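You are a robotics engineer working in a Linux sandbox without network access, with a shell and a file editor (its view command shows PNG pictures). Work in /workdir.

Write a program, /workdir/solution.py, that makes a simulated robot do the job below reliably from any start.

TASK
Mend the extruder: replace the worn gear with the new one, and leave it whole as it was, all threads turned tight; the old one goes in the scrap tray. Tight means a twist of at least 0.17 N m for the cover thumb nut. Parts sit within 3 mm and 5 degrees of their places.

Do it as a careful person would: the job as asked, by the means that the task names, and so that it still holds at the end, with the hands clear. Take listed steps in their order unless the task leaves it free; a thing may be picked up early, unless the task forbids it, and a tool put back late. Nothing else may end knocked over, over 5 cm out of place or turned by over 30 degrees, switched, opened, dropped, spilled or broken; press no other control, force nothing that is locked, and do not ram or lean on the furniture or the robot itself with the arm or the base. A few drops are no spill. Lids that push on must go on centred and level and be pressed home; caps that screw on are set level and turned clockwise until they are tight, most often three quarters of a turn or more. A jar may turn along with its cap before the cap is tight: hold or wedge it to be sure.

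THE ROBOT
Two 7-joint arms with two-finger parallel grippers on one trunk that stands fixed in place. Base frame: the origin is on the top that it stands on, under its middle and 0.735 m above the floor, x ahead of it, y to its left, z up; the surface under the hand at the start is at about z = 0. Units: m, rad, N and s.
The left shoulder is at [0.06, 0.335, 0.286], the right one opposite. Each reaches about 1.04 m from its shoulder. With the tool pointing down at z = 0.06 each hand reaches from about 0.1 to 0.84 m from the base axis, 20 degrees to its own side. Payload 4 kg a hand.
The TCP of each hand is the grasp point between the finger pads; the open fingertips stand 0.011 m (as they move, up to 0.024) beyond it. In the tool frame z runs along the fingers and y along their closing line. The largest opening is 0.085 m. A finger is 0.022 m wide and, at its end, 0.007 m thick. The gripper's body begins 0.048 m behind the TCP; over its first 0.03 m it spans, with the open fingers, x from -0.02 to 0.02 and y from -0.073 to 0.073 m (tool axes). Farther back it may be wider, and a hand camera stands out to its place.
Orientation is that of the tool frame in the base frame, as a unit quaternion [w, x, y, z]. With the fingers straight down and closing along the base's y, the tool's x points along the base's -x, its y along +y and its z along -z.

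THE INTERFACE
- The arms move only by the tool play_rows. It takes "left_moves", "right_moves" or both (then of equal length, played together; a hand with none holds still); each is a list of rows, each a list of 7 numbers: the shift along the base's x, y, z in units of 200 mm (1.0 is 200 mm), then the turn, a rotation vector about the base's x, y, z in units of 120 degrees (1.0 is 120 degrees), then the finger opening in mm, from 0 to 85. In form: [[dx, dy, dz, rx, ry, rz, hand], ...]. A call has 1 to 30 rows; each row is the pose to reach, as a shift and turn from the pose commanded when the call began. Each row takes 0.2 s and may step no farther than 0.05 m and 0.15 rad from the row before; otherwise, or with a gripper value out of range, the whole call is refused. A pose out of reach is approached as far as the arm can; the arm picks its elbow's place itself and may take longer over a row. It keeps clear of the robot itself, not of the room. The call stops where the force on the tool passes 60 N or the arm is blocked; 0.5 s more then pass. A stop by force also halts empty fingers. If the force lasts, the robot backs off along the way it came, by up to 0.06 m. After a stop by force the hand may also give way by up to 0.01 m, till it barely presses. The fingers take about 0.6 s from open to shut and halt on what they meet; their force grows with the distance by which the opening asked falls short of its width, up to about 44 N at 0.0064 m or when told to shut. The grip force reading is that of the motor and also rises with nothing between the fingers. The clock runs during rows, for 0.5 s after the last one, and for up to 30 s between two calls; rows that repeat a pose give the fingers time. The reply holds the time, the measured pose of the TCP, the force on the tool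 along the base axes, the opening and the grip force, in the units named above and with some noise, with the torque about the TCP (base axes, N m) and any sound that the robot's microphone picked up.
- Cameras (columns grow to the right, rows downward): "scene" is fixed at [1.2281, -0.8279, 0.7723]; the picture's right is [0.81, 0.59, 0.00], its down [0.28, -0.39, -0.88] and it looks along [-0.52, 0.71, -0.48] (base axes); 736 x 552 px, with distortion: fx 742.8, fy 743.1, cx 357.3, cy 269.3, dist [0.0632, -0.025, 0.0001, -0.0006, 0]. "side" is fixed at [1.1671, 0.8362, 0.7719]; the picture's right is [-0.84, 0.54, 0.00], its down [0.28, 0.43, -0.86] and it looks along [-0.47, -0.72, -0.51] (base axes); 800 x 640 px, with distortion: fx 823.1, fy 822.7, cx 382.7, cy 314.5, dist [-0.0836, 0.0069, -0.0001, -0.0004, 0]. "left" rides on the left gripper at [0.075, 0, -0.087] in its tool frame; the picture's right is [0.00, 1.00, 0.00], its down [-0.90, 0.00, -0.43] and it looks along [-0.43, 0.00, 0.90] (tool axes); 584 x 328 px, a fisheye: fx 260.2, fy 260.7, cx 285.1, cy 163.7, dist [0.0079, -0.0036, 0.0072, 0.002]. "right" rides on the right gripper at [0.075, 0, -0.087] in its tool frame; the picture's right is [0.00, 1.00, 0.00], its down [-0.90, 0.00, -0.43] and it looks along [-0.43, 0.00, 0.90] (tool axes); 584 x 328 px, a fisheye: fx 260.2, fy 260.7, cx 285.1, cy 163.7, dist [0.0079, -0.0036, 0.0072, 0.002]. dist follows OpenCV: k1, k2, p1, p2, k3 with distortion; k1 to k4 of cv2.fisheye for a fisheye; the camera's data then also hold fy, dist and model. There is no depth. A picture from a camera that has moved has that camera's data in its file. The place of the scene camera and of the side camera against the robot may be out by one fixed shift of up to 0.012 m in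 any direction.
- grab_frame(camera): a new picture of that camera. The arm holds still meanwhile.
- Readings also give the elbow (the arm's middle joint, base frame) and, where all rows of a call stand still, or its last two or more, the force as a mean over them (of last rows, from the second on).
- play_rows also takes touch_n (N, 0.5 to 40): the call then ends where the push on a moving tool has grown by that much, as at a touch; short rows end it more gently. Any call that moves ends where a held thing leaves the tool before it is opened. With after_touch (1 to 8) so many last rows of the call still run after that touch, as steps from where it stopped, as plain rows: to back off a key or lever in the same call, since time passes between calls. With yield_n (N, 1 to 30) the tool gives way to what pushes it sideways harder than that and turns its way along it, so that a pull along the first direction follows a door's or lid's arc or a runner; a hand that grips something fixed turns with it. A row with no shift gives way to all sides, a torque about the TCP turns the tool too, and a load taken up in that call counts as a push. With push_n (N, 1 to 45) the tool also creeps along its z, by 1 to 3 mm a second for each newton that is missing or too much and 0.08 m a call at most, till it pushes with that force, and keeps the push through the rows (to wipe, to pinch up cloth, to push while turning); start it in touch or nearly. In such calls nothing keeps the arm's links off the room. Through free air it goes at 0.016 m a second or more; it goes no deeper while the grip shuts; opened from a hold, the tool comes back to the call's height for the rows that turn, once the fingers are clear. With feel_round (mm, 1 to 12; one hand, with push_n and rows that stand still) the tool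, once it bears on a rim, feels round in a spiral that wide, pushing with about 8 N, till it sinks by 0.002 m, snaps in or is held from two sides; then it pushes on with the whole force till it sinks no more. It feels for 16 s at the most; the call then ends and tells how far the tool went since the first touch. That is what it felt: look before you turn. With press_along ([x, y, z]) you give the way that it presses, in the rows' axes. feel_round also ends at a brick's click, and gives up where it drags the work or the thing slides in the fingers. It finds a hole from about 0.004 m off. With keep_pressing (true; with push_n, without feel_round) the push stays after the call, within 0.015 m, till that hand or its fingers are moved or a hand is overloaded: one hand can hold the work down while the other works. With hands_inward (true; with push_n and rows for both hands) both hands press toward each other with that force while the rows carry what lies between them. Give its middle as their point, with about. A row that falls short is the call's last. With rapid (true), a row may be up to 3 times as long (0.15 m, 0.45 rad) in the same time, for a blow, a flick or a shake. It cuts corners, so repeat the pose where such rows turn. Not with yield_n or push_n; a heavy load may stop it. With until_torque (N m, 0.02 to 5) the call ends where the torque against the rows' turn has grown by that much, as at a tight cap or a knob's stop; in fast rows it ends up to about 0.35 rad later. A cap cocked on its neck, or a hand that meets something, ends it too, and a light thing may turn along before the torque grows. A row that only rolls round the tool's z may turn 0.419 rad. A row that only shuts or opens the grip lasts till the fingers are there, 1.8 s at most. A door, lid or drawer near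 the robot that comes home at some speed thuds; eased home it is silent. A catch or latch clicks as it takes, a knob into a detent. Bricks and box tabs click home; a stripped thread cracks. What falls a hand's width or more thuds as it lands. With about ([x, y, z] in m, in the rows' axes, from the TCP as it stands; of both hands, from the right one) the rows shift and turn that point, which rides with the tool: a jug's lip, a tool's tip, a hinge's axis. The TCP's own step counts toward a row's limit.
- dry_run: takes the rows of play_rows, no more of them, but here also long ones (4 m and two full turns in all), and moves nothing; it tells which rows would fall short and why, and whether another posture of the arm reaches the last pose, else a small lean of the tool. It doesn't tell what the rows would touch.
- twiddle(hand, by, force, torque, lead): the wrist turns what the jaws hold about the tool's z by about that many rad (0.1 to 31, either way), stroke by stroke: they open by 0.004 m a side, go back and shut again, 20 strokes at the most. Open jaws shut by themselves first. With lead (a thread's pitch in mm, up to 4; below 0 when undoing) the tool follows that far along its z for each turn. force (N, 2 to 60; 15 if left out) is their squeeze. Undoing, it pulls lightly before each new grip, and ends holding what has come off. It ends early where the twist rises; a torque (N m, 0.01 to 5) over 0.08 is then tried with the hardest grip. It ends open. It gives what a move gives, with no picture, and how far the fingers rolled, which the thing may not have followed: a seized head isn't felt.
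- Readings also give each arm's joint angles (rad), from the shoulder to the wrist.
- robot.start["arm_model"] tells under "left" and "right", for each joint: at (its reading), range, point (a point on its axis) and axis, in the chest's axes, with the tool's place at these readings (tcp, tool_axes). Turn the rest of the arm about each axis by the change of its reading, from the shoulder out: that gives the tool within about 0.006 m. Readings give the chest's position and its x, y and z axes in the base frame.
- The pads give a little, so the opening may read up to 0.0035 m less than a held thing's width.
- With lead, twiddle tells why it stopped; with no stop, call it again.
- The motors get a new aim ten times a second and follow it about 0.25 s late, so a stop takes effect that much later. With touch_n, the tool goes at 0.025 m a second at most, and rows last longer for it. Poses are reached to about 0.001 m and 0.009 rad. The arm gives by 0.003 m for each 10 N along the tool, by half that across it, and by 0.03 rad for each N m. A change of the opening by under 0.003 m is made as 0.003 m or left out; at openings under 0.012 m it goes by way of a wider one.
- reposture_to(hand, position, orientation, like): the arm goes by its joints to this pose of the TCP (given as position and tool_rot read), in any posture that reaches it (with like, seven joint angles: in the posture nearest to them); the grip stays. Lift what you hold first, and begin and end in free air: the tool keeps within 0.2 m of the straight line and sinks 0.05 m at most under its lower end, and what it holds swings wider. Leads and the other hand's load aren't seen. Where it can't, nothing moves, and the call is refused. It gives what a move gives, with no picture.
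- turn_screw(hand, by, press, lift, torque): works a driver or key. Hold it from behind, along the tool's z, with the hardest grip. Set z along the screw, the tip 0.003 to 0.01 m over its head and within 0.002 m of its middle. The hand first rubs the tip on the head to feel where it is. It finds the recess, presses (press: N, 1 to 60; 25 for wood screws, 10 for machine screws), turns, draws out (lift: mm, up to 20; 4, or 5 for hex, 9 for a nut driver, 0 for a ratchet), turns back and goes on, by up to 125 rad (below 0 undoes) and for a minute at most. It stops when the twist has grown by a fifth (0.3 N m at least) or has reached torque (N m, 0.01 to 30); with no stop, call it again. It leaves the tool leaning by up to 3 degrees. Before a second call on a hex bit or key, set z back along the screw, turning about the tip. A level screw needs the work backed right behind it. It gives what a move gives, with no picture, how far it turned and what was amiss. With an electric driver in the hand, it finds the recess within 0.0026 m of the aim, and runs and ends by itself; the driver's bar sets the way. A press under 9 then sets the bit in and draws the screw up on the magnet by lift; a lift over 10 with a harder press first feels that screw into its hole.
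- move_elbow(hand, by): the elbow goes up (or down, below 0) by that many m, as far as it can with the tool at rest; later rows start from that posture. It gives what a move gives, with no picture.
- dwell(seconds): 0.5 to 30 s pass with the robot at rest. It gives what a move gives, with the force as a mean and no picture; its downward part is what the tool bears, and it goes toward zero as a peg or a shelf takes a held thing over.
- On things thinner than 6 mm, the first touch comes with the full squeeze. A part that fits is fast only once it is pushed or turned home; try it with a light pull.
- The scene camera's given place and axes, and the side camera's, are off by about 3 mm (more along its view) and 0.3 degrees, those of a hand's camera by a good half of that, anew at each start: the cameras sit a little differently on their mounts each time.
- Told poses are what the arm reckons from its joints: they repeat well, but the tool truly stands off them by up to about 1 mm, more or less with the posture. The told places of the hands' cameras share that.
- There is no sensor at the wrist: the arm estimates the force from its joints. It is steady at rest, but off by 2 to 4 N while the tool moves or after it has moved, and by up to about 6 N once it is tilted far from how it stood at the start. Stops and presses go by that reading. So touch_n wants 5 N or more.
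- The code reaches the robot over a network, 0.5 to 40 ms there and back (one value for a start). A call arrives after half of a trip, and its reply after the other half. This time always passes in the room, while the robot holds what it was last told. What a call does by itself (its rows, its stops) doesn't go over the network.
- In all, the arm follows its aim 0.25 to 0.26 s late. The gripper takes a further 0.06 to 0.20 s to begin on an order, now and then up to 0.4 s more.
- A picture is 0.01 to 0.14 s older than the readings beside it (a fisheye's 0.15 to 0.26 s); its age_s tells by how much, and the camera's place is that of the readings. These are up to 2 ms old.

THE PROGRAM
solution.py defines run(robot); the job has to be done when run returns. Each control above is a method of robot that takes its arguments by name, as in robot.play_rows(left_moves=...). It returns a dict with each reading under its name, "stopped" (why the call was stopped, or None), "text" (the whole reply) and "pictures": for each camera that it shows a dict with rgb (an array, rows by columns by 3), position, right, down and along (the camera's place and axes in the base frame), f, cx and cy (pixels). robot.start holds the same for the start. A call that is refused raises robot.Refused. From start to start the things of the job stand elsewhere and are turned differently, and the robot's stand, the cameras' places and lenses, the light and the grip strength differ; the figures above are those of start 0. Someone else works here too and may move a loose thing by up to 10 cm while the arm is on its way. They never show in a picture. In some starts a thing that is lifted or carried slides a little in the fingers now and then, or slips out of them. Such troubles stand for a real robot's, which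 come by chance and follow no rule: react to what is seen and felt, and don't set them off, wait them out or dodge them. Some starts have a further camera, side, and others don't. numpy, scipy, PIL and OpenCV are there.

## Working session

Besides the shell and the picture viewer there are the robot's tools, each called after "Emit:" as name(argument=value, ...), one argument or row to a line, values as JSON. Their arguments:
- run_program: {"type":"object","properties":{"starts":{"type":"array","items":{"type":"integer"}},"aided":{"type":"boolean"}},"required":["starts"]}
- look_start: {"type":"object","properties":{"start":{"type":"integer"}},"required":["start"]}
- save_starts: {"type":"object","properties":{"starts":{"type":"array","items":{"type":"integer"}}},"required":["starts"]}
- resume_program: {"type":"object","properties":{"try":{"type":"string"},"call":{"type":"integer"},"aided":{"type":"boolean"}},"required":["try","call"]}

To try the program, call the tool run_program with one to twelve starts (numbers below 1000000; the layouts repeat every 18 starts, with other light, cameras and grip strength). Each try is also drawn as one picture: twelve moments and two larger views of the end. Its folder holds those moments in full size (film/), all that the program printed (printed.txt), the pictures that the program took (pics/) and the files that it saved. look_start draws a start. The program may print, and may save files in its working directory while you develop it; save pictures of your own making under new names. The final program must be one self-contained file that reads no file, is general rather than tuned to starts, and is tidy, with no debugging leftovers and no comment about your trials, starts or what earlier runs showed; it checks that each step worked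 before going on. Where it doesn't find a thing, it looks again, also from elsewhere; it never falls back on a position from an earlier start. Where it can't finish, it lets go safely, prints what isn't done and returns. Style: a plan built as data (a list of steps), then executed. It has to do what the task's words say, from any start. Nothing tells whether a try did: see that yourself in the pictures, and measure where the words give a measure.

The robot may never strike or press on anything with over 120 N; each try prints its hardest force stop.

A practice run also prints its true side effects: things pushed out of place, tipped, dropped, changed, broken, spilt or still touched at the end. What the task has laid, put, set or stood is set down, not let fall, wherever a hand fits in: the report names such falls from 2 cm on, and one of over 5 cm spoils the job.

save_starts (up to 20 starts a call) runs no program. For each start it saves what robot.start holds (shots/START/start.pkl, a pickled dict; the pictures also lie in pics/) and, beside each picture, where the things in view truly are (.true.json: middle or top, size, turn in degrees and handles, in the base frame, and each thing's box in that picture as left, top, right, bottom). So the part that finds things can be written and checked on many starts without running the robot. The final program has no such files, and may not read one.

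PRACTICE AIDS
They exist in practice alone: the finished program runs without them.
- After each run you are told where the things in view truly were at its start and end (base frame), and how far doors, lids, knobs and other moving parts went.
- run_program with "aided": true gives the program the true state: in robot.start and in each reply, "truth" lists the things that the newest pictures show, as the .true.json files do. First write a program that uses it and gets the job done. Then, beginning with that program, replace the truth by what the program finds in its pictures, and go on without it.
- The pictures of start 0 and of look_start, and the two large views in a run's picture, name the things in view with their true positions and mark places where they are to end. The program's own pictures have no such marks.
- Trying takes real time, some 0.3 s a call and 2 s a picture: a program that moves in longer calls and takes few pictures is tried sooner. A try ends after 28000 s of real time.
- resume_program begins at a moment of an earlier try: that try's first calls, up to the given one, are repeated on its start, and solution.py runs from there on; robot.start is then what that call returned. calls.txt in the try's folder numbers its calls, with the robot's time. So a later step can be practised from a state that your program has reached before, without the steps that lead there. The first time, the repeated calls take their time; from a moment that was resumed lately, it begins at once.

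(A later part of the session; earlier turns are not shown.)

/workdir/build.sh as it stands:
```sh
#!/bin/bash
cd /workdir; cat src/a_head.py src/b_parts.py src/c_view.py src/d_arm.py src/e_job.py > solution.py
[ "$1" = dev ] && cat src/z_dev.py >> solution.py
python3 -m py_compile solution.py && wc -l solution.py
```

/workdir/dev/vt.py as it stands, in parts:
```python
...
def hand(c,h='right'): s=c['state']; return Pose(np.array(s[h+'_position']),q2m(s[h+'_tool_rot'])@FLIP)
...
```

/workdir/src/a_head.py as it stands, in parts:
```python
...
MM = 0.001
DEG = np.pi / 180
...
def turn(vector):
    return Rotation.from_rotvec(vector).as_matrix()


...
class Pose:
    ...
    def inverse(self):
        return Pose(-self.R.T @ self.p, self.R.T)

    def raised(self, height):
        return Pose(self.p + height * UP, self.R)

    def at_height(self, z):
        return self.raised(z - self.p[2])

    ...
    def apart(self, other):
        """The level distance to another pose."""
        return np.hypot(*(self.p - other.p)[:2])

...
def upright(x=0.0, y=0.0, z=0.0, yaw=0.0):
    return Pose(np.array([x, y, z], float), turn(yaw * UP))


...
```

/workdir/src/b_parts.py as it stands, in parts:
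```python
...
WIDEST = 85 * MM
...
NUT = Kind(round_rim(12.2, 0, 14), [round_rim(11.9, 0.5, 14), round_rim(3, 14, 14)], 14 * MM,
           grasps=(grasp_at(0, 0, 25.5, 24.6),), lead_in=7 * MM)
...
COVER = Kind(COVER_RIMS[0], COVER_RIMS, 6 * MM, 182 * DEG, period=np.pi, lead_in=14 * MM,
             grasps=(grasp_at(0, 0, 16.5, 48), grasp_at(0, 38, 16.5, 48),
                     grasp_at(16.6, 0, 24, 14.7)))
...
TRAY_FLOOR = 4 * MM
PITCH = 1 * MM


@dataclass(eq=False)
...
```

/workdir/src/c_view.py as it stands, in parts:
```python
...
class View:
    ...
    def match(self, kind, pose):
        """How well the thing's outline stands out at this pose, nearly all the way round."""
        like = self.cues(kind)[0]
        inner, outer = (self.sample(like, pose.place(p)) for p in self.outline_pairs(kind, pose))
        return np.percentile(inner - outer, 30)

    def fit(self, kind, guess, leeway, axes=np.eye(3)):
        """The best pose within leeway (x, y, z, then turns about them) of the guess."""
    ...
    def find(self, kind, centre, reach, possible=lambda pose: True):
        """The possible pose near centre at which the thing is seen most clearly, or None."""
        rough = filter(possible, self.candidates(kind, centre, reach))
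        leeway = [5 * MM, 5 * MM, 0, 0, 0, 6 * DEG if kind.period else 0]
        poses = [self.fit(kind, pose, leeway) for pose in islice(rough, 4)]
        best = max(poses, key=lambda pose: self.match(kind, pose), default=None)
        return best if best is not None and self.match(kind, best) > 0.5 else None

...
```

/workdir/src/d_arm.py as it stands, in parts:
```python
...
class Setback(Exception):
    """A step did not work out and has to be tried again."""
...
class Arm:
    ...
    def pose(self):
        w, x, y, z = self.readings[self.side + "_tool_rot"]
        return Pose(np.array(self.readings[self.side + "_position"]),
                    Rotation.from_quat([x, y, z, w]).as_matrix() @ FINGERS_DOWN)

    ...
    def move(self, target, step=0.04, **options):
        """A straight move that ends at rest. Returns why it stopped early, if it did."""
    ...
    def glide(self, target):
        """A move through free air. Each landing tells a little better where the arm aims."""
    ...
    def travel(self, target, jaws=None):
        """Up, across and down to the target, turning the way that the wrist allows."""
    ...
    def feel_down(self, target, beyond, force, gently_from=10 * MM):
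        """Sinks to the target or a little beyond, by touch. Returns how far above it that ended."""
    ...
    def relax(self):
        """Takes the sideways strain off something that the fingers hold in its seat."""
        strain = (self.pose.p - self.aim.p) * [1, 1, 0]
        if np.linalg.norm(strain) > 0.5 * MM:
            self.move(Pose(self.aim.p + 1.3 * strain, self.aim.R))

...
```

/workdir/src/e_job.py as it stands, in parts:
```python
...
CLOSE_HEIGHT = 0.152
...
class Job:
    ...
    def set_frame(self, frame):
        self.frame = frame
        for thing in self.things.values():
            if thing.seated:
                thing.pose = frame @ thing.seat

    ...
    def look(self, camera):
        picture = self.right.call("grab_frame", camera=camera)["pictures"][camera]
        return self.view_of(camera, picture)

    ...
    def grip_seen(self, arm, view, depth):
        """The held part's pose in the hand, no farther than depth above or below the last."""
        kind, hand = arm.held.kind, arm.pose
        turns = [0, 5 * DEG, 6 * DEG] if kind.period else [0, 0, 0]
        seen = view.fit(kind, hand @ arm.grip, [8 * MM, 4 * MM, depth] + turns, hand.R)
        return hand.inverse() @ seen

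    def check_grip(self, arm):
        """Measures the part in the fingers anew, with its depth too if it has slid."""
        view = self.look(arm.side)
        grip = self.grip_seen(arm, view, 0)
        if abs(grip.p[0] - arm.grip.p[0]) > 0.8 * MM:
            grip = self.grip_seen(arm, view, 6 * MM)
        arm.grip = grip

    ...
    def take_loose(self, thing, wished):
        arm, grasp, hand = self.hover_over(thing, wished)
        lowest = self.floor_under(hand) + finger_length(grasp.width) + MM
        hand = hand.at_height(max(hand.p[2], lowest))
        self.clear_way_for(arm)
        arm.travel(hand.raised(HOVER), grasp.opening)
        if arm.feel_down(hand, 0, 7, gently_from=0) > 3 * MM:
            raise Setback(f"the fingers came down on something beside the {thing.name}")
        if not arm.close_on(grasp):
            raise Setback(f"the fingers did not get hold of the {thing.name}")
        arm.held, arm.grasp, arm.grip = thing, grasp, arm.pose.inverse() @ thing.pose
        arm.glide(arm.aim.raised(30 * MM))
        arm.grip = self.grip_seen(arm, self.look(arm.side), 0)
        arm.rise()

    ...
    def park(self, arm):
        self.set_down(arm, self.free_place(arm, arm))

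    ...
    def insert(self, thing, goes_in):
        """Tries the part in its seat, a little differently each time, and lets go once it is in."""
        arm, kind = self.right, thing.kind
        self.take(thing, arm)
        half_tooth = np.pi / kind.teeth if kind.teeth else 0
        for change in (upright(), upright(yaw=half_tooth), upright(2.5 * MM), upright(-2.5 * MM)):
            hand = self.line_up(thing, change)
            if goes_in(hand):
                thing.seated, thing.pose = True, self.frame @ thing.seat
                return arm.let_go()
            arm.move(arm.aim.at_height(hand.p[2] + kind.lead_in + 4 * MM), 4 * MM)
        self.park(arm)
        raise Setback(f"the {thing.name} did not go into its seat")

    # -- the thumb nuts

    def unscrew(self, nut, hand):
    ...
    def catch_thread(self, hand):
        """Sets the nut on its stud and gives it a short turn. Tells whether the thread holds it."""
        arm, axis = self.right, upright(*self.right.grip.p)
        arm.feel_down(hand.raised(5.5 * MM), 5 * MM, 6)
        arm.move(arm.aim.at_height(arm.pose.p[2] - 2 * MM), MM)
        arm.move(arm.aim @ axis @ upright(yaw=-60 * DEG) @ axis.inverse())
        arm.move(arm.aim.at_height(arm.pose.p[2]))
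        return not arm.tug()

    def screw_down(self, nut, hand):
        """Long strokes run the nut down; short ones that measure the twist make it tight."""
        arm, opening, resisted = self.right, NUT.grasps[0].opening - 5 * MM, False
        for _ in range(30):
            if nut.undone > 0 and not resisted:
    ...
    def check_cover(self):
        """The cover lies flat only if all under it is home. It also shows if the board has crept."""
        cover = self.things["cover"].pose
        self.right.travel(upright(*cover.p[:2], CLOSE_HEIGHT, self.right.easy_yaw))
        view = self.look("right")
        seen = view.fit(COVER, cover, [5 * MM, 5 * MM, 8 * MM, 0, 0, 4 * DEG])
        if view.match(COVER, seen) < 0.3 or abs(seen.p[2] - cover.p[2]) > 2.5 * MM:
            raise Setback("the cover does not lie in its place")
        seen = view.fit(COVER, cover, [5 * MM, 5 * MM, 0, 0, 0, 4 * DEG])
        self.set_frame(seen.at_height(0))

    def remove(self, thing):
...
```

View /workdir/v/a.png

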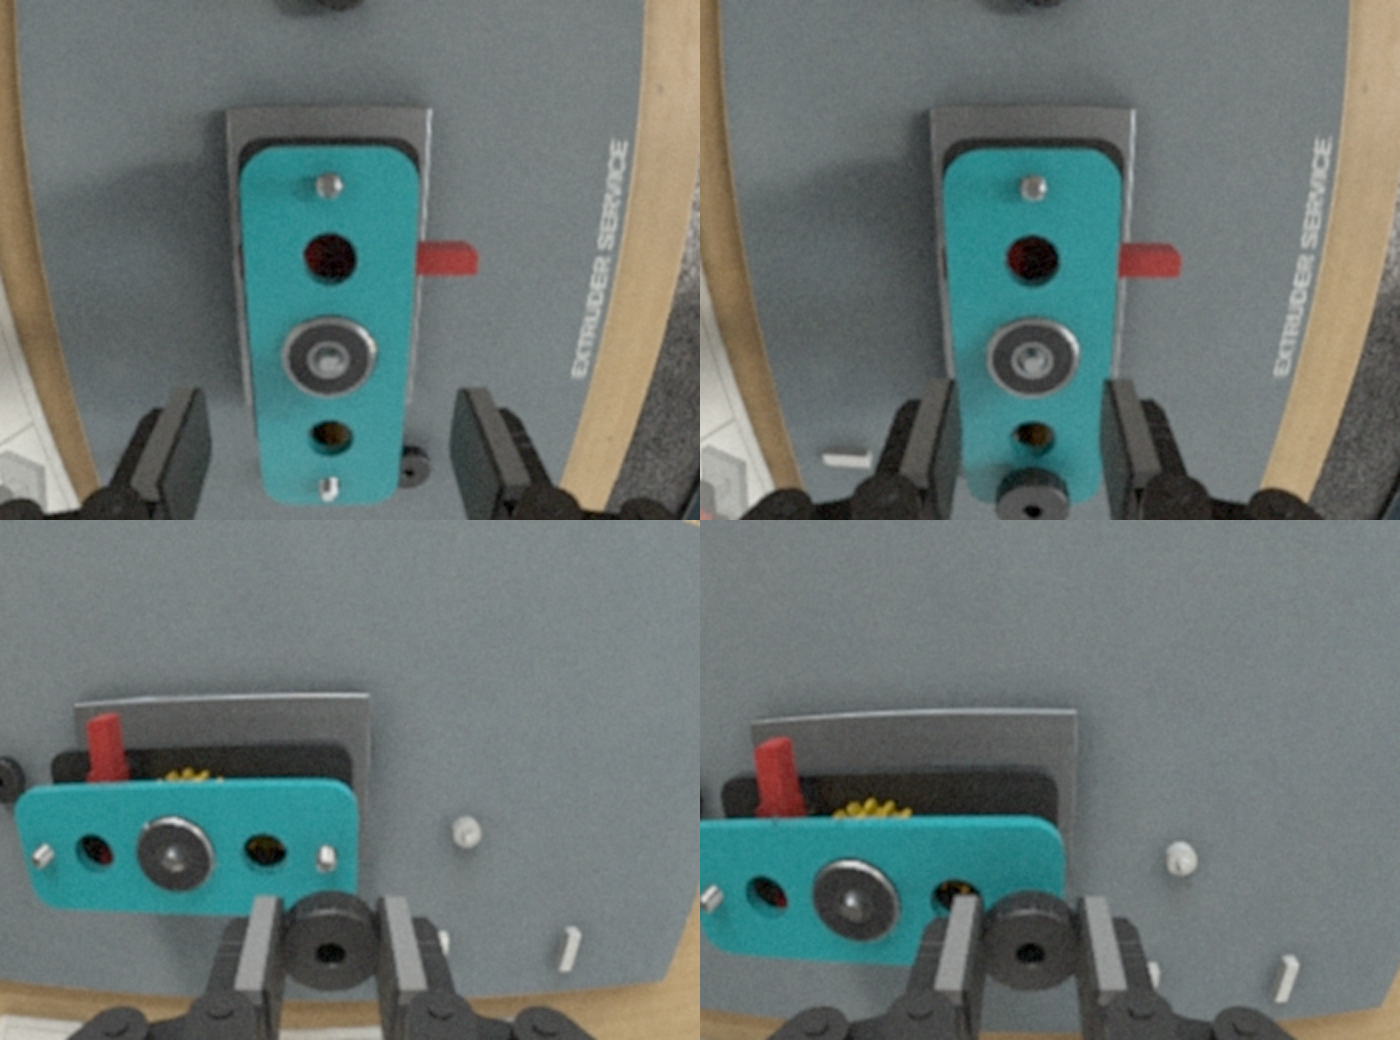

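```bash
cd /workdir; python3 - <<'E'
import re
p='src/e_job.py'; s=open(p).read()
def rep(a,b):
    global s
    assert s.count(a)==1,(a,s.count(a)); s=s.replace(a,b)
rep('''        """Measures the part in the fingers anew, with its depth too if it has slid."""
        view = self.look(arm.side)
        grip = self.grip_seen(arm, view, 0)
        if abs(grip.p[0] - arm.grip.p[0]) > 0.8 * MM:
''','''        """Measures the part in the fingers anew; of a coloured one that has slid, the depth too."""
        view = self.look(arm.side)
        grip = self.grip_seen(arm, view, 0)
        if arm.held.kind.hue is not None and grip.apart(arm.grip) > 0.8 * MM:
''')
rep('''        arm.held, arm.grasp, arm.grip = thing, grasp, arm.pose.inverse() @ thing.pose
        arm.glide(arm.aim.raised(30 * MM))
''','''        if thing.kind is NUT:   # its ribs make it tip as the fingers shut; the board levels it
            arm.move(hand.raised(-12 * MM), 2 * MM)
        arm.held, arm.grasp, arm.grip = thing, grasp, arm.pose.inverse() @ thing.pose
        arm.glide(hand.raised(30 * MM))
''')
rep('''        self.park(arm)
        raise Setback(f"the {thing.name} did not go into its seat")
''','''        self.park(arm)
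        if self.things["cover"].seated:
            self.check_cover()
        raise Setback(f"the {thing.name} did not go into its seat")
''')
rep('''        """Sets the nut on its stud and gives it a short turn. Tells whether the thread holds it."""
        arm, axis = self.right, upright(*self.right.grip.p)
        arm.feel_down(hand.raised(5.5 * MM), 5 * MM, 6)
        arm.move(arm.aim.at_height(arm.pose.p[2] - 2 * MM), MM)
        arm.move(arm.aim @ axis @ upright(yaw=-60 * DEG) @ axis.inverse())
''','''        """Sets the nut on its stud and gives it a short turn. Tells whether the thread holds it."""
        arm, believed = self.right, self.right.grip
        slid = arm.feel_down(hand.raised(STUD_TIP), 5 * MM, 6)
        arm.grip = believed.raised(-np.clip(slid, -3.5 * MM, 3.5 * MM))
        self.check_grip(arm)
        if arm.grip.apart(believed) > 1.3 * MM:
            return False
        axis = upright(*arm.grip.p)
        arm.relax()
        arm.move(arm.aim.at_height(arm.pose.p[2] - 2 * MM), MM)
        arm.move(arm.aim @ axis @ upright(yaw=-60 * DEG) @ axis.inverse())
''')
rep('''        self.right.travel(upright(*cover.p[:2], CLOSE_HEIGHT, self.right.easy_yaw))
        view = self.look("right")
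        seen = view.fit(COVER, cover, [5 * MM, 5 * MM, 8 * MM, 0, 0, 4 * DEG])
        if view.match(COVER, seen) < 0.3 or abs(seen.p[2] - cover.p[2]) > 2.5 * MM:
            raise Setback("the cover does not lie in its place")
        seen = view.fit(COVER, cover, [5 * MM, 5 * MM, 0, 0, 0, 4 * DEG])
        self.set_frame(seen.at_height(0))
''','''        self.right.travel(upright(*cover.p[:2], CLOSE_HEIGHT, self.right.easy_yaw), WIDEST)
        view = self.look("right")
        seen = view.find(COVER, cover, (0.02, 0.02))
        lifted = seen and view.fit(COVER, seen, [5 * MM, 5 * MM, 8 * MM, 0, 0, 2 * DEG])
        if seen is None or abs(lifted.p[2] - cover.p[2]) > 2.5 * MM:
            raise Setback("the cover does not lie in its place")
        self.set_frame(seen.at_height(0))
''')
rep("The cover lies flat only if all under it is home. It also shows if the board has crept.","The cover lies flat only if all under it is home. It also shows if the body has crept.")
open(p,'w').write(s)
p='src/b_parts.py'; s=open(p).read()
rep("PITCH = 1 * MM\n","PITCH = 1 * MM\nSTUD_TIP = 5.7 * MM     # how far above its seat a nut rests before the thread takes it\n")
open(p,'w').write(s)
E
grep -A14 "STEP start thread" runs/013_start10/log.txt | head -5; grep -B3 -A8 "feel_down {'touch_n': 6}" runs/013_start10/log.txt | tail -32 | cut -c1-190
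```

```text
STEP start thread first nut call 305
    = best_grasp 0 (612.1 -235.7 36.5) yaw-89.8 tilt0.0 room 18
  #306 t=487.3 r move<glide  (569.9 -119.5 168.2) yaw-90.1 tilt0.1 F(-1 -0 -0) Tz-0.08 o=62.7/0 w=1.08 ez=0.61 
  #307 t=488.8 r move<glide  (612.3 -236.4 167.9) yaw-90.2 tilt0.1 F(-0 1 -1) Tz-0.25 o=38.7/0 w=1.30 ez=0.60 
  #308 t=490.1 r move<glide  (612.2 -235.6 81.1) yaw-90.2 tilt0.0 F(-2 -1 -1) Tz-0.27 o=38.7/0 w=1.28 ez=0.57 
  #224 t=395.8 r move<glide  (573.5 83.4 94.7) yaw-127.6 tilt0.1 F(-3 -1 -1) Tz-0.35 o=30.1/0 w=0.24 ez=0.50 
  #225 t=395.8 PIC p023 right
    = spot worn gear r20 (572.5 83.7 15.0) yaw-30.6 tilt0.0 m1.00
  #226 t=397.1 r move<glide  (573.2 83.2 167.4) yaw-127.6 tilt0.0 F(-2 -0 -1) Tz-0.19 o=30.1/0 w=0.24 ez=0.52 
  #227 t=398.8 r move<glide  (573.4 63.1 190.1) yaw-90.0 tilt0.2 F(-2 -1 -2) Tz-0.31 o=30.1/0 w=0.87 ez=0.54 
  #228 t=398.8 PIC p024 right
--
  #319 t=501.8 r move<glide  (570.2 -172.2 137.4) yaw179.9 tilt0.1 F(-3 0 0) Tz-0.25 o=24.0/33 w=0.29 ez=0.55 
  #320 t=501.8 PIC p049 right
      truth in hand cover thumb nut (0.3 -0.2 -25.4) tilt 1
  #321 t=503.6 r move<feel_down {'touch_n': 6} (569.6 -172.1 132.1) yaw179.9 tilt0.1 F(-2 1 1) Tz-0.18 o=24.0/33 w=0.30 ez=0.55 ['stopped in row 6 (right hand): TOUCH']
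    = feel_down short -0.1
  #322 t=505.0 r move<catch_thread  (569.6 -172.1 132.0) yaw180.0 tilt0.1 F(-4 3 5) Tz-0.14 o=24.0/33 w=0.30 ez=0.55 
  #323 t=507.3 r move<catch_thread  (569.2 -172.5 131.7) yaw120.3 tilt0.5 F(-5 1 2) Tz-0.02 o=24.0/33 w=-0.64 ez=0.51 
  #324 t=508.3 r move<catch_thread  (569.2 -172.5 131.7) yaw120.3 tilt0.3 F(-3 1 -2) Tz-0.02 o=24.0/32 w=-0.64 ez=0.51 
  #325 t=509.6 r move<tug  (568.6 -172.0 132.5) yaw120.3 tilt0.1 F(-2 1 -13) Tz-0.01 o=24.0/32 w=-0.64 ez=0.51 
  #326 t=510.7 r move<tug  (569.3 -172.9 131.8) yaw120.3 tilt0.5 F(-5 0 -2) Tz-0.05 o=24.0/33 w=-0.64 ez=0.51 
    = tug False
  #327 t=511.9 r set_jaws<let_go  (569.4 -172.9 131.9) yaw120.2 tilt0.2 F(-1 -0 -1) Tz-0.11 o=38.7/0 w=-0.64 ez=0.51 
--
  #402 t=682.2 r move<glide  (572.2 -67.6 137.1) yaw180.0 tilt0.1 F(-2 -0 -1) Tz-0.14 o=25.0/32 w=-0.15 ez=0.57 
  #403 t=682.2 PIC p054 right
      truth in hand cover thumb nut (1.2 0.3 -26.1) tilt 2
  #404 t=684.1 r move<feel_down {'touch_n': 6} (572.7 -67.5 131.7) yaw180.0 tilt0.1 F(-2 -0 2) Tz-0.14 o=24.3/33 w=-0.15 ez=0.57 ['stopped in row 6 (right hand): TOUCH']
    = feel_down short -0.3
  #405 t=685.4 r move<catch_thread  (572.7 -67.5 131.6) yaw180.0 tilt0.2 F(-3 -1 6) Tz-0.15 o=24.3/33 w=-0.15 ez=0.57 
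  #406 t=687.7 r move<catch_thread  (571.8 -68.7 131.3) yaw120.3 tilt0.3 F(-2 -1 4) Tz-0.02 o=24.3/32 w=-1.06 ez=0.55 
  #407 t=688.7 r move<catch_thread  (571.8 -68.7 131.3) yaw120.2 tilt0.3 F(-0 0 1) Tz-0.05 o=24.3/33 w=-1.07 ez=0.55 
  #408 t=690.0 r move<tug  (570.6 -68.6 131.8) yaw120.4 tilt0.3 F(0 1 -6) Tz-0.06 o=24.3/33 w=-1.06 ez=0.55 
  #409 t=691.1 r move<tug  (570.6 -68.4 131.5) yaw120.3 tilt0.3 F(-3 -0 0) Tz-0.05 o=24.3/33 w=-1.06 ez=0.55 
    = tug False
  #410 t=692.5 r set_jaws<let_go  (571.2 -69.6 131.6) yaw119.7 tilt0.3 F(-1 -1 0) Tz-0.15 o=39.0/0 w=-1.07 ez=0.55 
```

```bash
cd /workdir; sed -i 's/STUD_TIP = 5.7 \* MM /STUD_TIP = 5.5 * MM /' src/b_parts.py; ./build.sh dev
```

```text
1274 solution.py
```

Emit:
run_program(
  starts=[12,4,15,16,17,2,6,14],
  aided=true,
)

```text
start 12: the program ran to its end; ended at 792 s after 467 calls; force stops 0; side effects: none; picture: runs/016_start12/film.png
truly, at the start (base frame, m): new gear middle [0.431, -0.26, 0.024], turned -127.0 degrees; idler arm middle [0.53, -0.149, 0.086], turned 90.0 degrees; shaft bearing middle [0.52, -0.17, 0.099], turned 90.0 degrees; gear cover middle [0.52, -0.17, 0.098], turned 90.0 degrees; cover thumb nut middle [0.52, -0.222, 0.108], turned 90.0 degrees; cover thumb nut middle [0.52, -0.118, 0.108], turned 90.0 degrees; worn gear middle [0.52, -0.17, 0.082], turned 90.0 degrees; extruder scrap top [0.595, 0.055, 0.015], turned 90.0 degrees; scrap tray middle [0.595, 0.055, 0.023], turned 90.0 degrees; leaflet middle [0.242, -0.174, 0.133], turned 93.0 degrees; extruder body middle [0.52, -0.17, 0.059], turned 90.0 degrees; extruder service board middle [0.52, -0.17, 0.011], turned 90.0 degrees
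truly, at the end (base frame, m): new gear middle [0.52, -0.17, 0.082], turned -126.0 degrees; idler arm middle [0.53, -0.149, 0.086], turned 90.0 degrees; shaft bearing middle [0.52, -0.17, 0.099], turned 90.0 degrees; gear cover middle [0.52, -0.17, 0.098], turned 90.0 degrees; cover thumb nut middle [0.521, -0.222, 0.108], turned 84.0 degrees; cover thumb nut middle [0.52, -0.118, 0.108], turned 29.0 degrees; worn gear middle [0.596, 0.056, 0.028], turned 144.0 degrees; extruder scrap top [0.596, 0.055, 0.015], turned 90.0 degrees; leaflet middle [0.242, -0.174, 0.133], turned 93.0 degrees; extruder body middle [0.52, -0.17, 0.059], turned 90.0 degrees; extruder service board middle [0.521, -0.17, 0.011], turned 90.0 degrees
The extruder is whole again with its new gear, and the worn gear is in the tray.

start 4: the program ran to its end; ended at 820 s after 474 calls; force stops 0; side effects: none; picture: runs/016_start4/film.png
truly, at the start (base frame, m): new gear middle [0.565, 0.11, 0.024], turned 1.0 degrees; idler arm middle [0.58, -0.049, 0.086], turned 90.0 degrees; shaft bearing middle [0.57, -0.07, 0.099], turned 90.0 degrees; gear cover middle [0.57, -0.07, 0.098], turned 90.0 degrees; cover thumb nut middle [0.57, -0.122, 0.108], turned 90.0 degrees; cover thumb nut middle [0.57, -0.018, 0.108], turned 90.0 degrees; worn gear middle [0.57, -0.07, 0.082], turned 90.0 degrees; extruder scrap top [0.645, 0.155, 0.015], turned 90.0 degrees; leaflet middle [0.271, -0.097, 0.133], turned 99.0 degrees; extruder body middle [0.57, -0.07, 0.059], turned 90.0 degrees; extruder service board middle [0.57, -0.07, 0.011], turned 90.0 degrees; scrap tray middle [0.645, 0.155, 0.023], turned 90.0 degrees
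truly, at the end (base frame, m): new gear middle [0.568, -0.071, 0.082], turned 54.0 degrees; idler arm middle [0.578, -0.05, 0.086], turned 90.0 degrees; shaft bearing middle [0.568, -0.071, 0.099], turned 89.0 degrees; gear cover middle [0.568, -0.071, 0.098], turned 89.0 degrees; cover thumb nut middle [0.567, -0.123, 0.108], turned 89.0 degrees; cover thumb nut middle [0.569, -0.019, 0.108], turned 114.0 degrees; worn gear middle [0.647, 0.155, 0.028], turned 143.0 degrees; extruder scrap top [0.645, 0.155, 0.015], turned 90.0 degrees; leaflet middle [0.271, -0.097, 0.133], turned 99.0 degrees; scrap tray middle [0.645, 0.155, 0.023], turned 90.0 degrees
The extruder is whole again with its new gear, and the worn gear is in the tray.

start 15: the program ran to its end; ended at 843 s after 479 calls; force stops 0; side effects: none; picture: runs/016_start15/film.png
truly, at the start (base frame, m): new gear middle [0.675, -0.061, 0.024], turned -37.0 degrees; idler arm middle [0.58, -0.049, 0.086], turned 90.0 degrees; shaft bearing middle [0.57, -0.07, 0.099], turned 90.0 degrees; gear cover middle [0.57, -0.07, 0.098], turned 90.0 degrees; cover thumb nut middle [0.57, -0.122, 0.108], turned 90.0 degrees; cover thumb nut middle [0.57, -0.018, 0.108], turned 90.0 degrees; worn gear middle [0.57, -0.07, 0.082], turned 90.0 degrees; extruder scrap top [0.645, 0.155, 0.015], turned 90.0 degrees; leaflet middle [0.264, -0.079, 0.133], turned 89.0 degrees; scrap tray middle [0.645, 0.155, 0.023], turned 90.0 degrees; extruder body middle [0.57, -0.07, 0.059], turned 90.0 degrees; extruder service board middle [0.57, -0.07, 0.011], turned 90.0 degrees
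truly, at the end (base frame, m): new gear middle [0.572, -0.07, 0.082], turned -18.0 degrees; idler arm middle [0.582, -0.049, 0.086], turned 90.0 degrees; shaft bearing middle [0.572, -0.07, 0.099], turned 89.0 degrees; gear cover middle [0.573, -0.07, 0.098], turned 90.0 degrees; cover thumb nut middle [0.572, -0.122, 0.108], turned 82.0 degrees; cover thumb nut middle [0.572, -0.018, 0.108], turned 108.0 degrees; worn gear middle [0.644, 0.152, 0.028], turned 143.0 degrees; extruder scrap top [0.645, 0.155, 0.015], turned 90.0 degrees; leaflet middle [0.264, -0.079, 0.133], turned 89.0 degrees
The extruder is whole again with its new gear, and the worn gear is in the tray.

start 16: the program ran to its end; ended at 881 s after 497 calls; force stops 0; side effects: none; picture: runs/016_start16/film.png
truly, at the start (base frame, m): new gear middle [0.672, -0.093, 0.024], turned 132.0 degrees; idler arm middle [0.58, -0.049, 0.086], turned 90.0 degrees; shaft bearing middle [0.57, -0.07, 0.099], turned 90.0 degrees; gear cover middle [0.57, -0.07, 0.098], turned 90.0 degrees; cover thumb nut middle [0.57, -0.122, 0.108], turned 90.0 degrees; cover thumb nut middle [0.57, -0.018, 0.108], turned 90.0 degrees; worn gear middle [0.57, -0.07, 0.082], turned 90.0 degrees; extruder scrap top [0.645, 0.084, 0.015], turned 174.0 degrees; scrap tray middle [0.645, 0.084, 0.023], turned 174.0 degrees; leaflet middle [0.27, -0.042, 0.133], turned 95.0 degrees; extruder body middle [0.57, -0.07, 0.059], turned 90.0 degrees; extruder service board middle [0.57, -0.07, 0.011], turned 90.0 degrees
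truly, at the end (base frame, m): new gear middle [0.57, -0.069, 0.082], turned 127.0 degrees; idler arm middle [0.579, -0.048, 0.086], turned 90.0 degrees; shaft bearing middle [0.57, -0.069, 0.099], turned 91.0 degrees; gear cover middle [0.57, -0.069, 0.098], turned 90.0 degrees; cover thumb nut middle [0.57, -0.121, 0.108], turned 87.0 degrees; cover thumb nut middle [0.569, -0.017, 0.108], turned 95.0 degrees; worn gear middle [0.647, 0.084, 0.028], turned 83.0 degrees; extruder scrap top [0.645, 0.085, 0.015], turned 174.0 degrees; leaflet middle [0.27, -0.042, 0.133], turned 95.0 degrees
The extruder is whole again with its new gear, and the worn gear is in the tray.

start 17: the program ran to its end; ended at 835 s after 473 calls; force stops 0; side effects: none; picture: runs/016_start17/film.png
truly, at the start (base frame, m): new gear middle [0.468, 0.021, 0.024], turned -23.0 degrees; idler arm middle [0.58, -0.099, 0.086], turned 90.0 degrees; shaft bearing middle [0.57, -0.12, 0.099], turned 90.0 degrees; gear cover middle [0.57, -0.12, 0.098], turned 90.0 degrees; cover thumb nut middle [0.57, -0.172, 0.108], turned 90.0 degrees; cover thumb nut middle [0.57, -0.068, 0.108], turned 90.0 degrees; worn gear middle [0.57, -0.12, 0.082], turned 90.0 degrees; extruder scrap top [0.58, 0.06, 0.015], turned 15.0 degrees; leaflet middle [0.281, -0.143, 0.133], turned 92.0 degrees; scrap tray middle [0.58, 0.06, 0.023], turned 15.0 degrees; extruder body middle [0.57, -0.12, 0.059], turned 90.0 degrees; extruder service board middle [0.57, -0.12, 0.011], turned 90.0 degrees
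truly, at the end (base frame, m): new gear middle [0.571, -0.122, 0.082], turned -17.0 degrees; idler arm middle [0.581, -0.101, 0.086], turned 90.0 degrees; shaft bearing middle [0.571, -0.122, 0.099], turned 90.0 degrees; gear cover middle [0.571, -0.122, 0.098], turned 90.0 degrees; cover thumb nut middle [0.57, -0.174, 0.108], turned 90.0 degrees; cover thumb nut middle [0.571, -0.07, 0.108], turned 119.0 degrees; worn gear middle [0.581, 0.06, 0.028], turned 87.0 degrees; extruder scrap top [0.58, 0.06, 0.015], turned 15.0 degrees; leaflet middle [0.281, -0.143, 0.133], turned 92.0 degrees; extruder body middle [0.571, -0.122, 0.059], turned 90.0 degrees; extruder service board middle [0.57, -0.12, 0.011], turned 90.0 degrees
The extruder is whole again with its new gear, and the worn gear is in the tray.

start 2: the program ran to its end; ended at 870 s after 492 calls; force stops 0; side effects: none; picture: runs/016_start2/film.png
truly, at the start (base frame, m): new gear middle [0.51, 0.254, 0.024], turned -136.0 degrees; idler arm middle [0.579, 0.051, 0.086], turned 90.0 degrees; shaft bearing middle [0.57, 0.03, 0.099], turned 90.0 degrees; gear cover middle [0.57, 0.03, 0.098], turned 90.0 degrees; cover thumb nut middle [0.57, -0.022, 0.108], turned 90.0 degrees; cover thumb nut middle [0.57, 0.082, 0.108], turned 90.0 degrees; worn gear middle [0.57, 0.03, 0.082], turned 90.0 degrees; extruder scrap top [0.645, 0.255, 0.015], turned 90.0 degrees; leaflet middle [0.293, 0.05, 0.133], turned 93.0 degrees; extruder body middle [0.57, 0.03, 0.059], turned 90.0 degrees; extruder service board middle [0.57, 0.03, 0.011], turned 90.0 degrees; scrap tray middle [0.645, 0.255, 0.023], turned 90.0 degrees
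truly, at the end (base frame, m): new gear middle [0.57, 0.029, 0.082], turned -144.0 degrees; idler arm middle [0.579, 0.05, 0.086], turned 90.0 degrees; shaft bearing middle [0.57, 0.029, 0.099], turned 90.0 degrees; gear cover middle [0.57, 0.03, 0.098], turned 90.0 degrees; cover thumb nut middle [0.569, -0.023, 0.108], turned 75.0 degrees; cover thumb nut middle [0.57, 0.081, 0.108], turned 98.0 degrees; worn gear middle [0.645, 0.256, 0.028], turned 143.0 degrees; extruder scrap top [0.645, 0.255, 0.015], turned 90.0 degrees; scrap tray middle [0.645, 0.255, 0.023], turned 90.0 degrees; leaflet middle [0.293, 0.05, 0.133], turned 93.0 degrees
The extruder is whole again with its new gear, and the worn gear is in the tray.

start 6: the program ran to its end; ended at 825 s after 473 calls; force stops 0; side effects: none; picture: runs/016_start6/film.png
truly, at the start (base frame, m): new gear middle [0.49, 0.157, 0.024], turned 36.0 degrees; idler arm middle [0.529, 0.001, 0.086], turned 90.0 degrees; shaft bearing middle [0.52, -0.02, 0.099], turned 90.0 degrees; gear cover middle [0.52, -0.02, 0.098], turned 90.0 degrees; cover thumb nut middle [0.52, -0.072, 0.108], turned 90.0 degrees; cover thumb nut middle [0.52, 0.032, 0.108], turned 90.0 degrees; worn gear middle [0.52, -0.02, 0.082], turned 90.0 degrees; extruder scrap top [0.595, 0.205, 0.015], turned 90.0 degrees; extruder body middle [0.52, -0.02, 0.059], turned 90.0 degrees; scrap tray middle [0.595, 0.205, 0.023], turned 90.0 degrees; extruder service board middle [0.52, -0.02, 0.011], turned 90.0 degrees; leaflet middle [0.213, 0.009, 0.133], turned 91.0 degrees
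truly, at the end (base frame, m): new gear middle [0.519, -0.02, 0.082], turned 18.0 degrees; idler arm middle [0.529, 0.0, 0.086], turned 90.0 degrees; shaft bearing middle [0.519, -0.021, 0.099], turned 89.0 degrees; gear cover middle [0.519, -0.021, 0.098], turned 90.0 degrees; cover thumb nut middle [0.518, -0.073, 0.108], turned 81.0 degrees; cover thumb nut middle [0.519, 0.031, 0.108], turned 95.0 degrees; worn gear middle [0.597, 0.203, 0.028], turned 142.0 degrees; extruder scrap top [0.596, 0.205, 0.015], turned 90.0 degrees; scrap tray middle [0.596, 0.205, 0.023], turned 90.0 degrees
The extruder is whole again with its new gear, and the worn gear is in the tray.

start 14: the program ran to its end; ended at 932 s after 535 calls; force stops 0; side effects: none; picture: runs/016_start14/film.png
truly, at the start (base frame, m): new gear middle [0.408, 0.058, 0.024], turned -172.0 degrees; idler arm middle [0.529, 0.001, 0.086], turned 90.0 degrees; shaft bearing middle [0.52, -0.02, 0.099], turned 90.0 degrees; gear cover middle [0.52, -0.02, 0.098], turned 90.0 degrees; cover thumb nut middle [0.52, -0.072, 0.108], turned 90.0 degrees; cover thumb nut middle [0.52, 0.032, 0.108], turned 90.0 degrees; worn gear middle [0.52, -0.02, 0.082], turned 90.0 degrees; extruder scrap top [0.595, 0.205, 0.015], turned 90.0 degrees; leaflet middle [0.228, -0.036, 0.133], turned 83.0 degrees; scrap tray middle [0.595, 0.205, 0.023], turned 90.0 degrees; extruder body middle [0.52, -0.02, 0.059], turned 90.0 degrees; extruder service board middle [0.52, -0.02, 0.011], turned 90.0 degrees
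truly, at the end (base frame, m): new gear middle [0.521, -0.021, 0.082], turned -162.0 degrees; idler arm middle [0.53, 0.0, 0.086], turned 90.0 degrees; shaft bearing middle [0.521, -0.021, 0.099], turned 87.0 degrees; gear cover middle [0.521, -0.021, 0.098], turned 90.0 degrees; cover thumb nut middle [0.521, -0.073, 0.108], turned 89.0 degrees; cover thumb nut middle [0.521, 0.031, 0.108], turned 105.0 degrees; worn gear middle [0.594, 0.205, 0.028], turned 142.0 degrees; extruder scrap top [0.595, 0.205, 0.015], turned 90.0 degrees; scrap tray middle [0.595, 0.205, 0.023], turned 90.0 degrees
scrap worn gear: the worn gear slipped out of the fingers
install idler: the fingers did not get hold of the idler
The extruder is whole again with its new gear, and the worn gear is in the tray.
```

```bash
cd /workdir; for s in 12 4 15 16 17 2 6 14; do echo "== $s"; grep -h "screw_down<outer\|= screw_down\|^!!\|heard" runs/016_start$s/log.txt | sed "s/ t=[0-9.]*//; s/{'hand.*lead': 1.0}//" | cut -c1-260; done
```

```text
== 12
  #387 r screw_down<outer  (521.2 -222.5 127.2) yaw-81.2 tilt0.2 F(-4 0 -0) Tz0.10 o=36.0/0 w=0.85 ez=0.57 ['fingers rolled: 0.017', 'strokes: 2', 'stopped: the twist at the wrist rose to the torque asked for']
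    = screw_down undone 4.5
  #461 r screw_down<outer  (521.3 -119.7 127.6) yaw-76.0 tilt0.1 F(-3 0 0) Tz0.11 o=37.2/0 w=0.83 ez=0.57 ['fingers rolled: 0.017', 'strokes: 2', 'stopped: the twist at the wrist rose to the torque asked for']
    = screw_down undone 9.5
!! The extruder is whole again with its new gear, and the worn gear is in the tray.
== 4
  #361 r screw_down<outer  (569.0 -122.2 127.6) yaw70.7 tilt0.1 F(-1 1 -1) Tz-0.07 o=36.0/0 w=-2.17 ez=0.60 ['fingers rolled: 3.002', 'strokes: 2']
  #395 r screw_down<outer  (567.5 -123.5 128.0) yaw-128.8 tilt0.3 F(-1 -0 -1) Tz-0.01 o=37.7/0 w=-0.02 ez=0.54 ['fingers rolled: 0.035', 'strokes: 2', 'stopped: the twist at the wrist rose to the torque asked for']
    = screw_down undone 4.3
  #468 r screw_down<outer  (569.1 -19.5 127.7) yaw-80.0 tilt0.3 F(-1 -1 0) Tz0.03 o=37.1/0 w=0.89 ez=0.54 ['fingers rolled: 0.017', 'strokes: 2', 'stopped: the twist at the wrist rose to the torque asked for']
    = screw_down undone 4.3
!! The extruder is whole again with its new gear, and the worn gear is in the tray.
== 15
  #385 r screw_down<outer  (571.4 -122.7 127.0) yaw78.9 tilt0.2 F(0 1 -0) Tz0.16 o=37.2/0 w=-2.07 ez=0.60 ['fingers rolled: 3.002', 'strokes: 2']
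  #399 r screw_down<outer  (571.4 -123.1 127.8) yaw-82.3 tilt0.1 F(1 1 0) Tz0.07 o=37.2/0 w=0.95 ez=0.57 ['fingers rolled: 0.035', 'strokes: 2', 'stopped: the twist at the wrist rose to the torque asked for']
    = screw_down undone 3.8
  #473 r screw_down<outer  (572.3 -18.6 126.9) yaw-86.2 tilt0.2 F(1 0 0) Tz0.05 o=37.2/0 w=0.87 ez=0.55 ['fingers rolled: 0.035', 'strokes: 2', 'stopped: the twist at the wrist rose to the torque asked for']
    = screw_down undone 4.3
!! The extruder is whole again with its new gear, and the worn gear is in the tray.
== 16
  #368 r screw_down<outer  (567.2 -125.3 127.0) yaw81.4 tilt0.0 F(0 0 -0) Tz0.01 o=35.9/0 w=-2.01 ez=0.60 ['fingers rolled: 3.002', 'strokes: 2']
  #382 r screw_down<outer  (568.3 -124.3 127.3) yaw103.6 tilt0.2 F(-0 0 -0) Tz-0.15 o=35.5/0 w=-1.53 ez=0.60 ['fingers rolled: 3.002', 'strokes: 2']
  #406 r screw_down<outer  (569.2 -123.8 126.8) yaw77.3 tilt0.3 F(-1 1 0) Tz-0.19 o=37.2/0 w=-2.11 ez=0.60 ['fingers rolled: 3.002', 'strokes: 2']
  #415 r screw_down<outer  (569.2 -121.0 128.0) yaw-77.5 tilt0.1 F(-0 2 0) Tz-0.20 o=37.2/0 w=1.04 ez=0.57 ['fingers rolled: 0.017', 'strokes: 2', 'stopped: the twist at the wrist rose to the torque asked for']
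    = screw_down undone 4.6
  #453 r screw_down<outer  (569.3 -17.7 127.0) yaw77.5 tilt0.2 F(-1 1 -1) Tz-0.10 o=35.5/0 w=-2.25 ez=0.57 ['fingers rolled: 3.002', 'strokes: 2']
  #472 r screw_down<outer  (569.2 -18.3 127.2) yaw87.1 tilt0.2 F(-1 0 -0) Tz-0.12 o=37.2/0 w=-2.14 ez=0.57 ['fingers rolled: 3.002', 'strokes: 2']
  #491 r screw_down<outer  (569.3 -16.6 127.8) yaw-100.0 tilt0.2 F(-0 2 0) Tz-0.15 o=35.9/0 w=0.38 ez=0.51 ['fingers rolled: 0.017', 'strokes: 2', 'stopped: the twist at the wrist rose to the torque asked for']
    = screw_down undone 4.2
!! The extruder is whole again with its new gear, and the worn gear is in the tray.
== 17
  #345 r screw_down<outer  (571.6 -172.6 127.2) yaw62.9 tilt0.1 F(-1 -0 2) Tz-0.01 o=35.9/0 w=-2.21 ez=0.61 ['fingers rolled: 3.002', 'strokes: 2']
  #354 r screw_down<outer  (571.0 -173.4 127.1) yaw78.6 tilt0.1 F(-0 1 1) Tz-0.11 o=37.4/0 w=-1.83 ez=0.60 ['fingers rolled: 3.002', 'strokes: 2']
  #378 r screw_down<outer  (570.8 -173.8 127.3) yaw-134.5 tilt0.1 F(-0 -0 1) Tz-0.10 o=37.4/0 w=-0.04 ez=0.55 ['fingers rolled: 0.035', 'strokes: 2', 'stopped: the twist at the wrist rose to the torque asked for']
    = screw_down undone 4.4
  #421 r screw_down<outer  (570.7 -69.5 127.3) yaw121.4 tilt0.2 F(-1 -0 4) Tz-0.11 o=35.5/0 w=-1.42 ez=0.58 ['fingers rolled: 3.002', 'strokes: 2']
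  #435 r screw_down<outer  (571.0 -69.1 127.0) yaw84.2 tilt0.1 F(-2 0 2) Tz-0.11 o=36.3/0 w=-2.07 ez=0.58 ['fingers rolled: 3.002', 'strokes: 2']
  #444 r screw_down<outer  (571.1 -69.1 126.6) yaw93.2 tilt0.0 F(-0 1 2) Tz-0.21 o=37.4/0 w=-1.78 ez=0.58 ['fingers rolled: 3.002', 'strokes: 2']
  #458 r screw_down<outer  (570.9 -69.0 127.0) yaw90.1 tilt0.3 F(-2 0 2) Tz-0.05 o=37.7/0 w=-1.89 ez=0.58 ['fingers rolled: 3.002', 'strokes: 2']
  #467 r screw_down<outer  (570.8 -71.1 127.3) yaw-99.0 tilt0.2 F(-2 0 2) Tz-0.14 o=37.7/0 w=0.63 ez=0.56 ['fingers rolled: 0.0', 'strokes: 2', 'stopped: the twist at the wrist rose to the torque asked for']
    = screw_down undone 4.4
!! The extruder is whole again with its new gear, and the worn gear is in the tray.
== 2
  #385 r screw_down<outer  (569.9 -22.7 126.7) yaw61.6 tilt0.1 F(1 1 -2) Tz-0.05 o=36.0/0 w=-2.58 ez=0.57 ['fingers rolled: 3.002', 'strokes: 2']
  #409 r screw_down<outer  (569.7 -22.8 126.6) yaw-101.6 tilt0.1 F(2 2 1) Tz0.06 o=37.7/0 w=0.30 ez=0.49 ['fingers rolled: 0.0', 'strokes: 2', 'stopped: the twist at the wrist rose to the torque asked for']
    = screw_down undone 4.2
  #453 r screw_down<outer  (569.5 81.8 127.1) yaw91.0 tilt0.2 F(1 1 0) Tz-0.30 o=35.5/0 w=-2.19 ez=0.52 ['fingers rolled: 3.002', 'strokes: 2']
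  #472 r screw_down<outer  (569.7 81.9 126.9) yaw96.0 tilt0.2 F(0 2 -0) Tz0.02 o=37.2/0 w=-2.32 ez=0.51 ['fingers rolled: 3.002', 'strokes: 2']
  #486 r screw_down<outer  (569.6 81.0 127.8) yaw-103.2 tilt0.4 F(-0 2 -0) Tz-0.08 o=37.2/0 w=0.41 ez=0.49 ['fingers rolled: 0.14', 'strokes: 2', 'stopped: the twist at the wrist rose to the torque asked for']
    = screw_down undone 4.3
!! The extruder is whole again with its new gear, and the worn gear is in the tray.
== 6
  #386 r screw_down<outer  (518.1 -73.2 127.3) yaw84.5 tilt0.2 F(-1 -1 -2) Tz-0.06 o=35.5/0 w=-2.12 ez=0.61 ['fingers rolled: 3.002', 'strokes: 2']
  #395 r screw_down<outer  (518.5 -72.5 127.0) yaw-132.4 tilt0.3 F(-2 0 1) Tz0.00 o=37.7/0 w=-0.33 ez=0.53 ['fingers rolled: 0.017', 'strokes: 2', 'stopped: the twist at the wrist rose to the torque asked for']
    = screw_down undone 4.4
  #443 r screw_down<outer  (519.1 31.2 127.1) yaw76.2 tilt0.1 F(-1 -2 -1) Tz-0.05 o=35.5/0 w=-2.47 ez=0.58 ['fingers rolled: 3.002', 'strokes: 2']
  #467 r screw_down<outer  (519.1 31.8 127.4) yaw-101.8 tilt0.3 F(-3 1 2) Tz-0.02 o=37.2/0 w=0.09 ez=0.47 ['fingers rolled: 0.017', 'strokes: 2', 'stopped: the twist at the wrist rose to the torque asked for']
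    = screw_down undone 4.2
!! The extruder is whole again with its new gear, and the worn gear is in the tray.
== 14
!! scrap worn gear: the worn gear slipped out of the fingers
!! install idler: the fingers did not get hold of the idler
  #397 r screw_down<outer  (520.2 -72.0 127.1) yaw122.4 tilt0.3 F(-2 -0 2) Tz-0.16 o=36.3/0 w=-1.44 ez=0.61 ['fingers rolled: 3.002', 'strokes: 2']
  #416 r screw_down<outer  (520.8 -72.6 127.0) yaw93.7 tilt0.3 F(0 -0 1) Tz-0.38 o=36.0/0 w=-1.85 ez=0.61 ['fingers rolled: 3.002', 'strokes: 2']
  #435 r screw_down<outer  (521.7 -73.2 127.1) yaw-134.7 tilt0.4 F(-1 -1 2) Tz-0.24 o=36.0/0 w=-0.06 ez=0.59 ['fingers rolled: 2.007', 'strokes: 3', 'stopped: the twist at the wrist rose to the torque asked for']
  #439 r screw_down<outer  (521.6 -73.9 126.7) yaw-76.1 tilt0.1 F(-0 0 3) Tz-0.03 o=36.0/0 w=0.69 ez=0.54 ['fingers rolled: 0.017', 'strokes: 2', 'stopped: the twist at the wrist rose to the torque asked for']
    = screw_down undone 4.6
  #478 r screw_down<outer  (518.9 32.4 127.3) yaw114.3 tilt0.1 F(-0 0 1) Tz-0.20 o=36.3/0 w=-1.57 ez=0.57 ['fingers rolled: 3.002', 'strokes: 2']
  #497 r screw_down<outer  (520.0 32.3 127.1) yaw92.3 tilt0.2 F(-1 -0 1) Tz-0.08 o=36.0/0 w=-2.16 ez=0.58 ['fingers rolled: 3.002', 'strokes: 2']
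  #511 r screw_down<outer  (520.9 32.3 127.2) yaw105.8 tilt0.4 F(0 0 2) Tz-0.23 o=37.2/0 w=-1.80 ez=0.57 ['fingers rolled: 3.002', 'strokes: 2']
  #520 r screw_down<outer  (520.6 32.2 127.6) yaw111.9 tilt0.1 F(-0 -1 3) Tz-0.09 o=36.0/0 w=-1.66 ez=0.57 ['fingers rolled: 3.002', 'strokes: 2']
  #529 r screw_down<outer  (521.2 29.3 126.7) yaw-90.2 tilt0.5 F(-0 -1 2) Tz-0.09 o=36.9/0 w=0.50 ez=0.54 ['fingers rolled: 0.035', 'strokes: 2', 'stopped: the twist at the wrist rose to the torque asked for']
    = screw_down undone 4.2
!! The extruder is whole again with its new gear, and the worn gear is in the tray.
```

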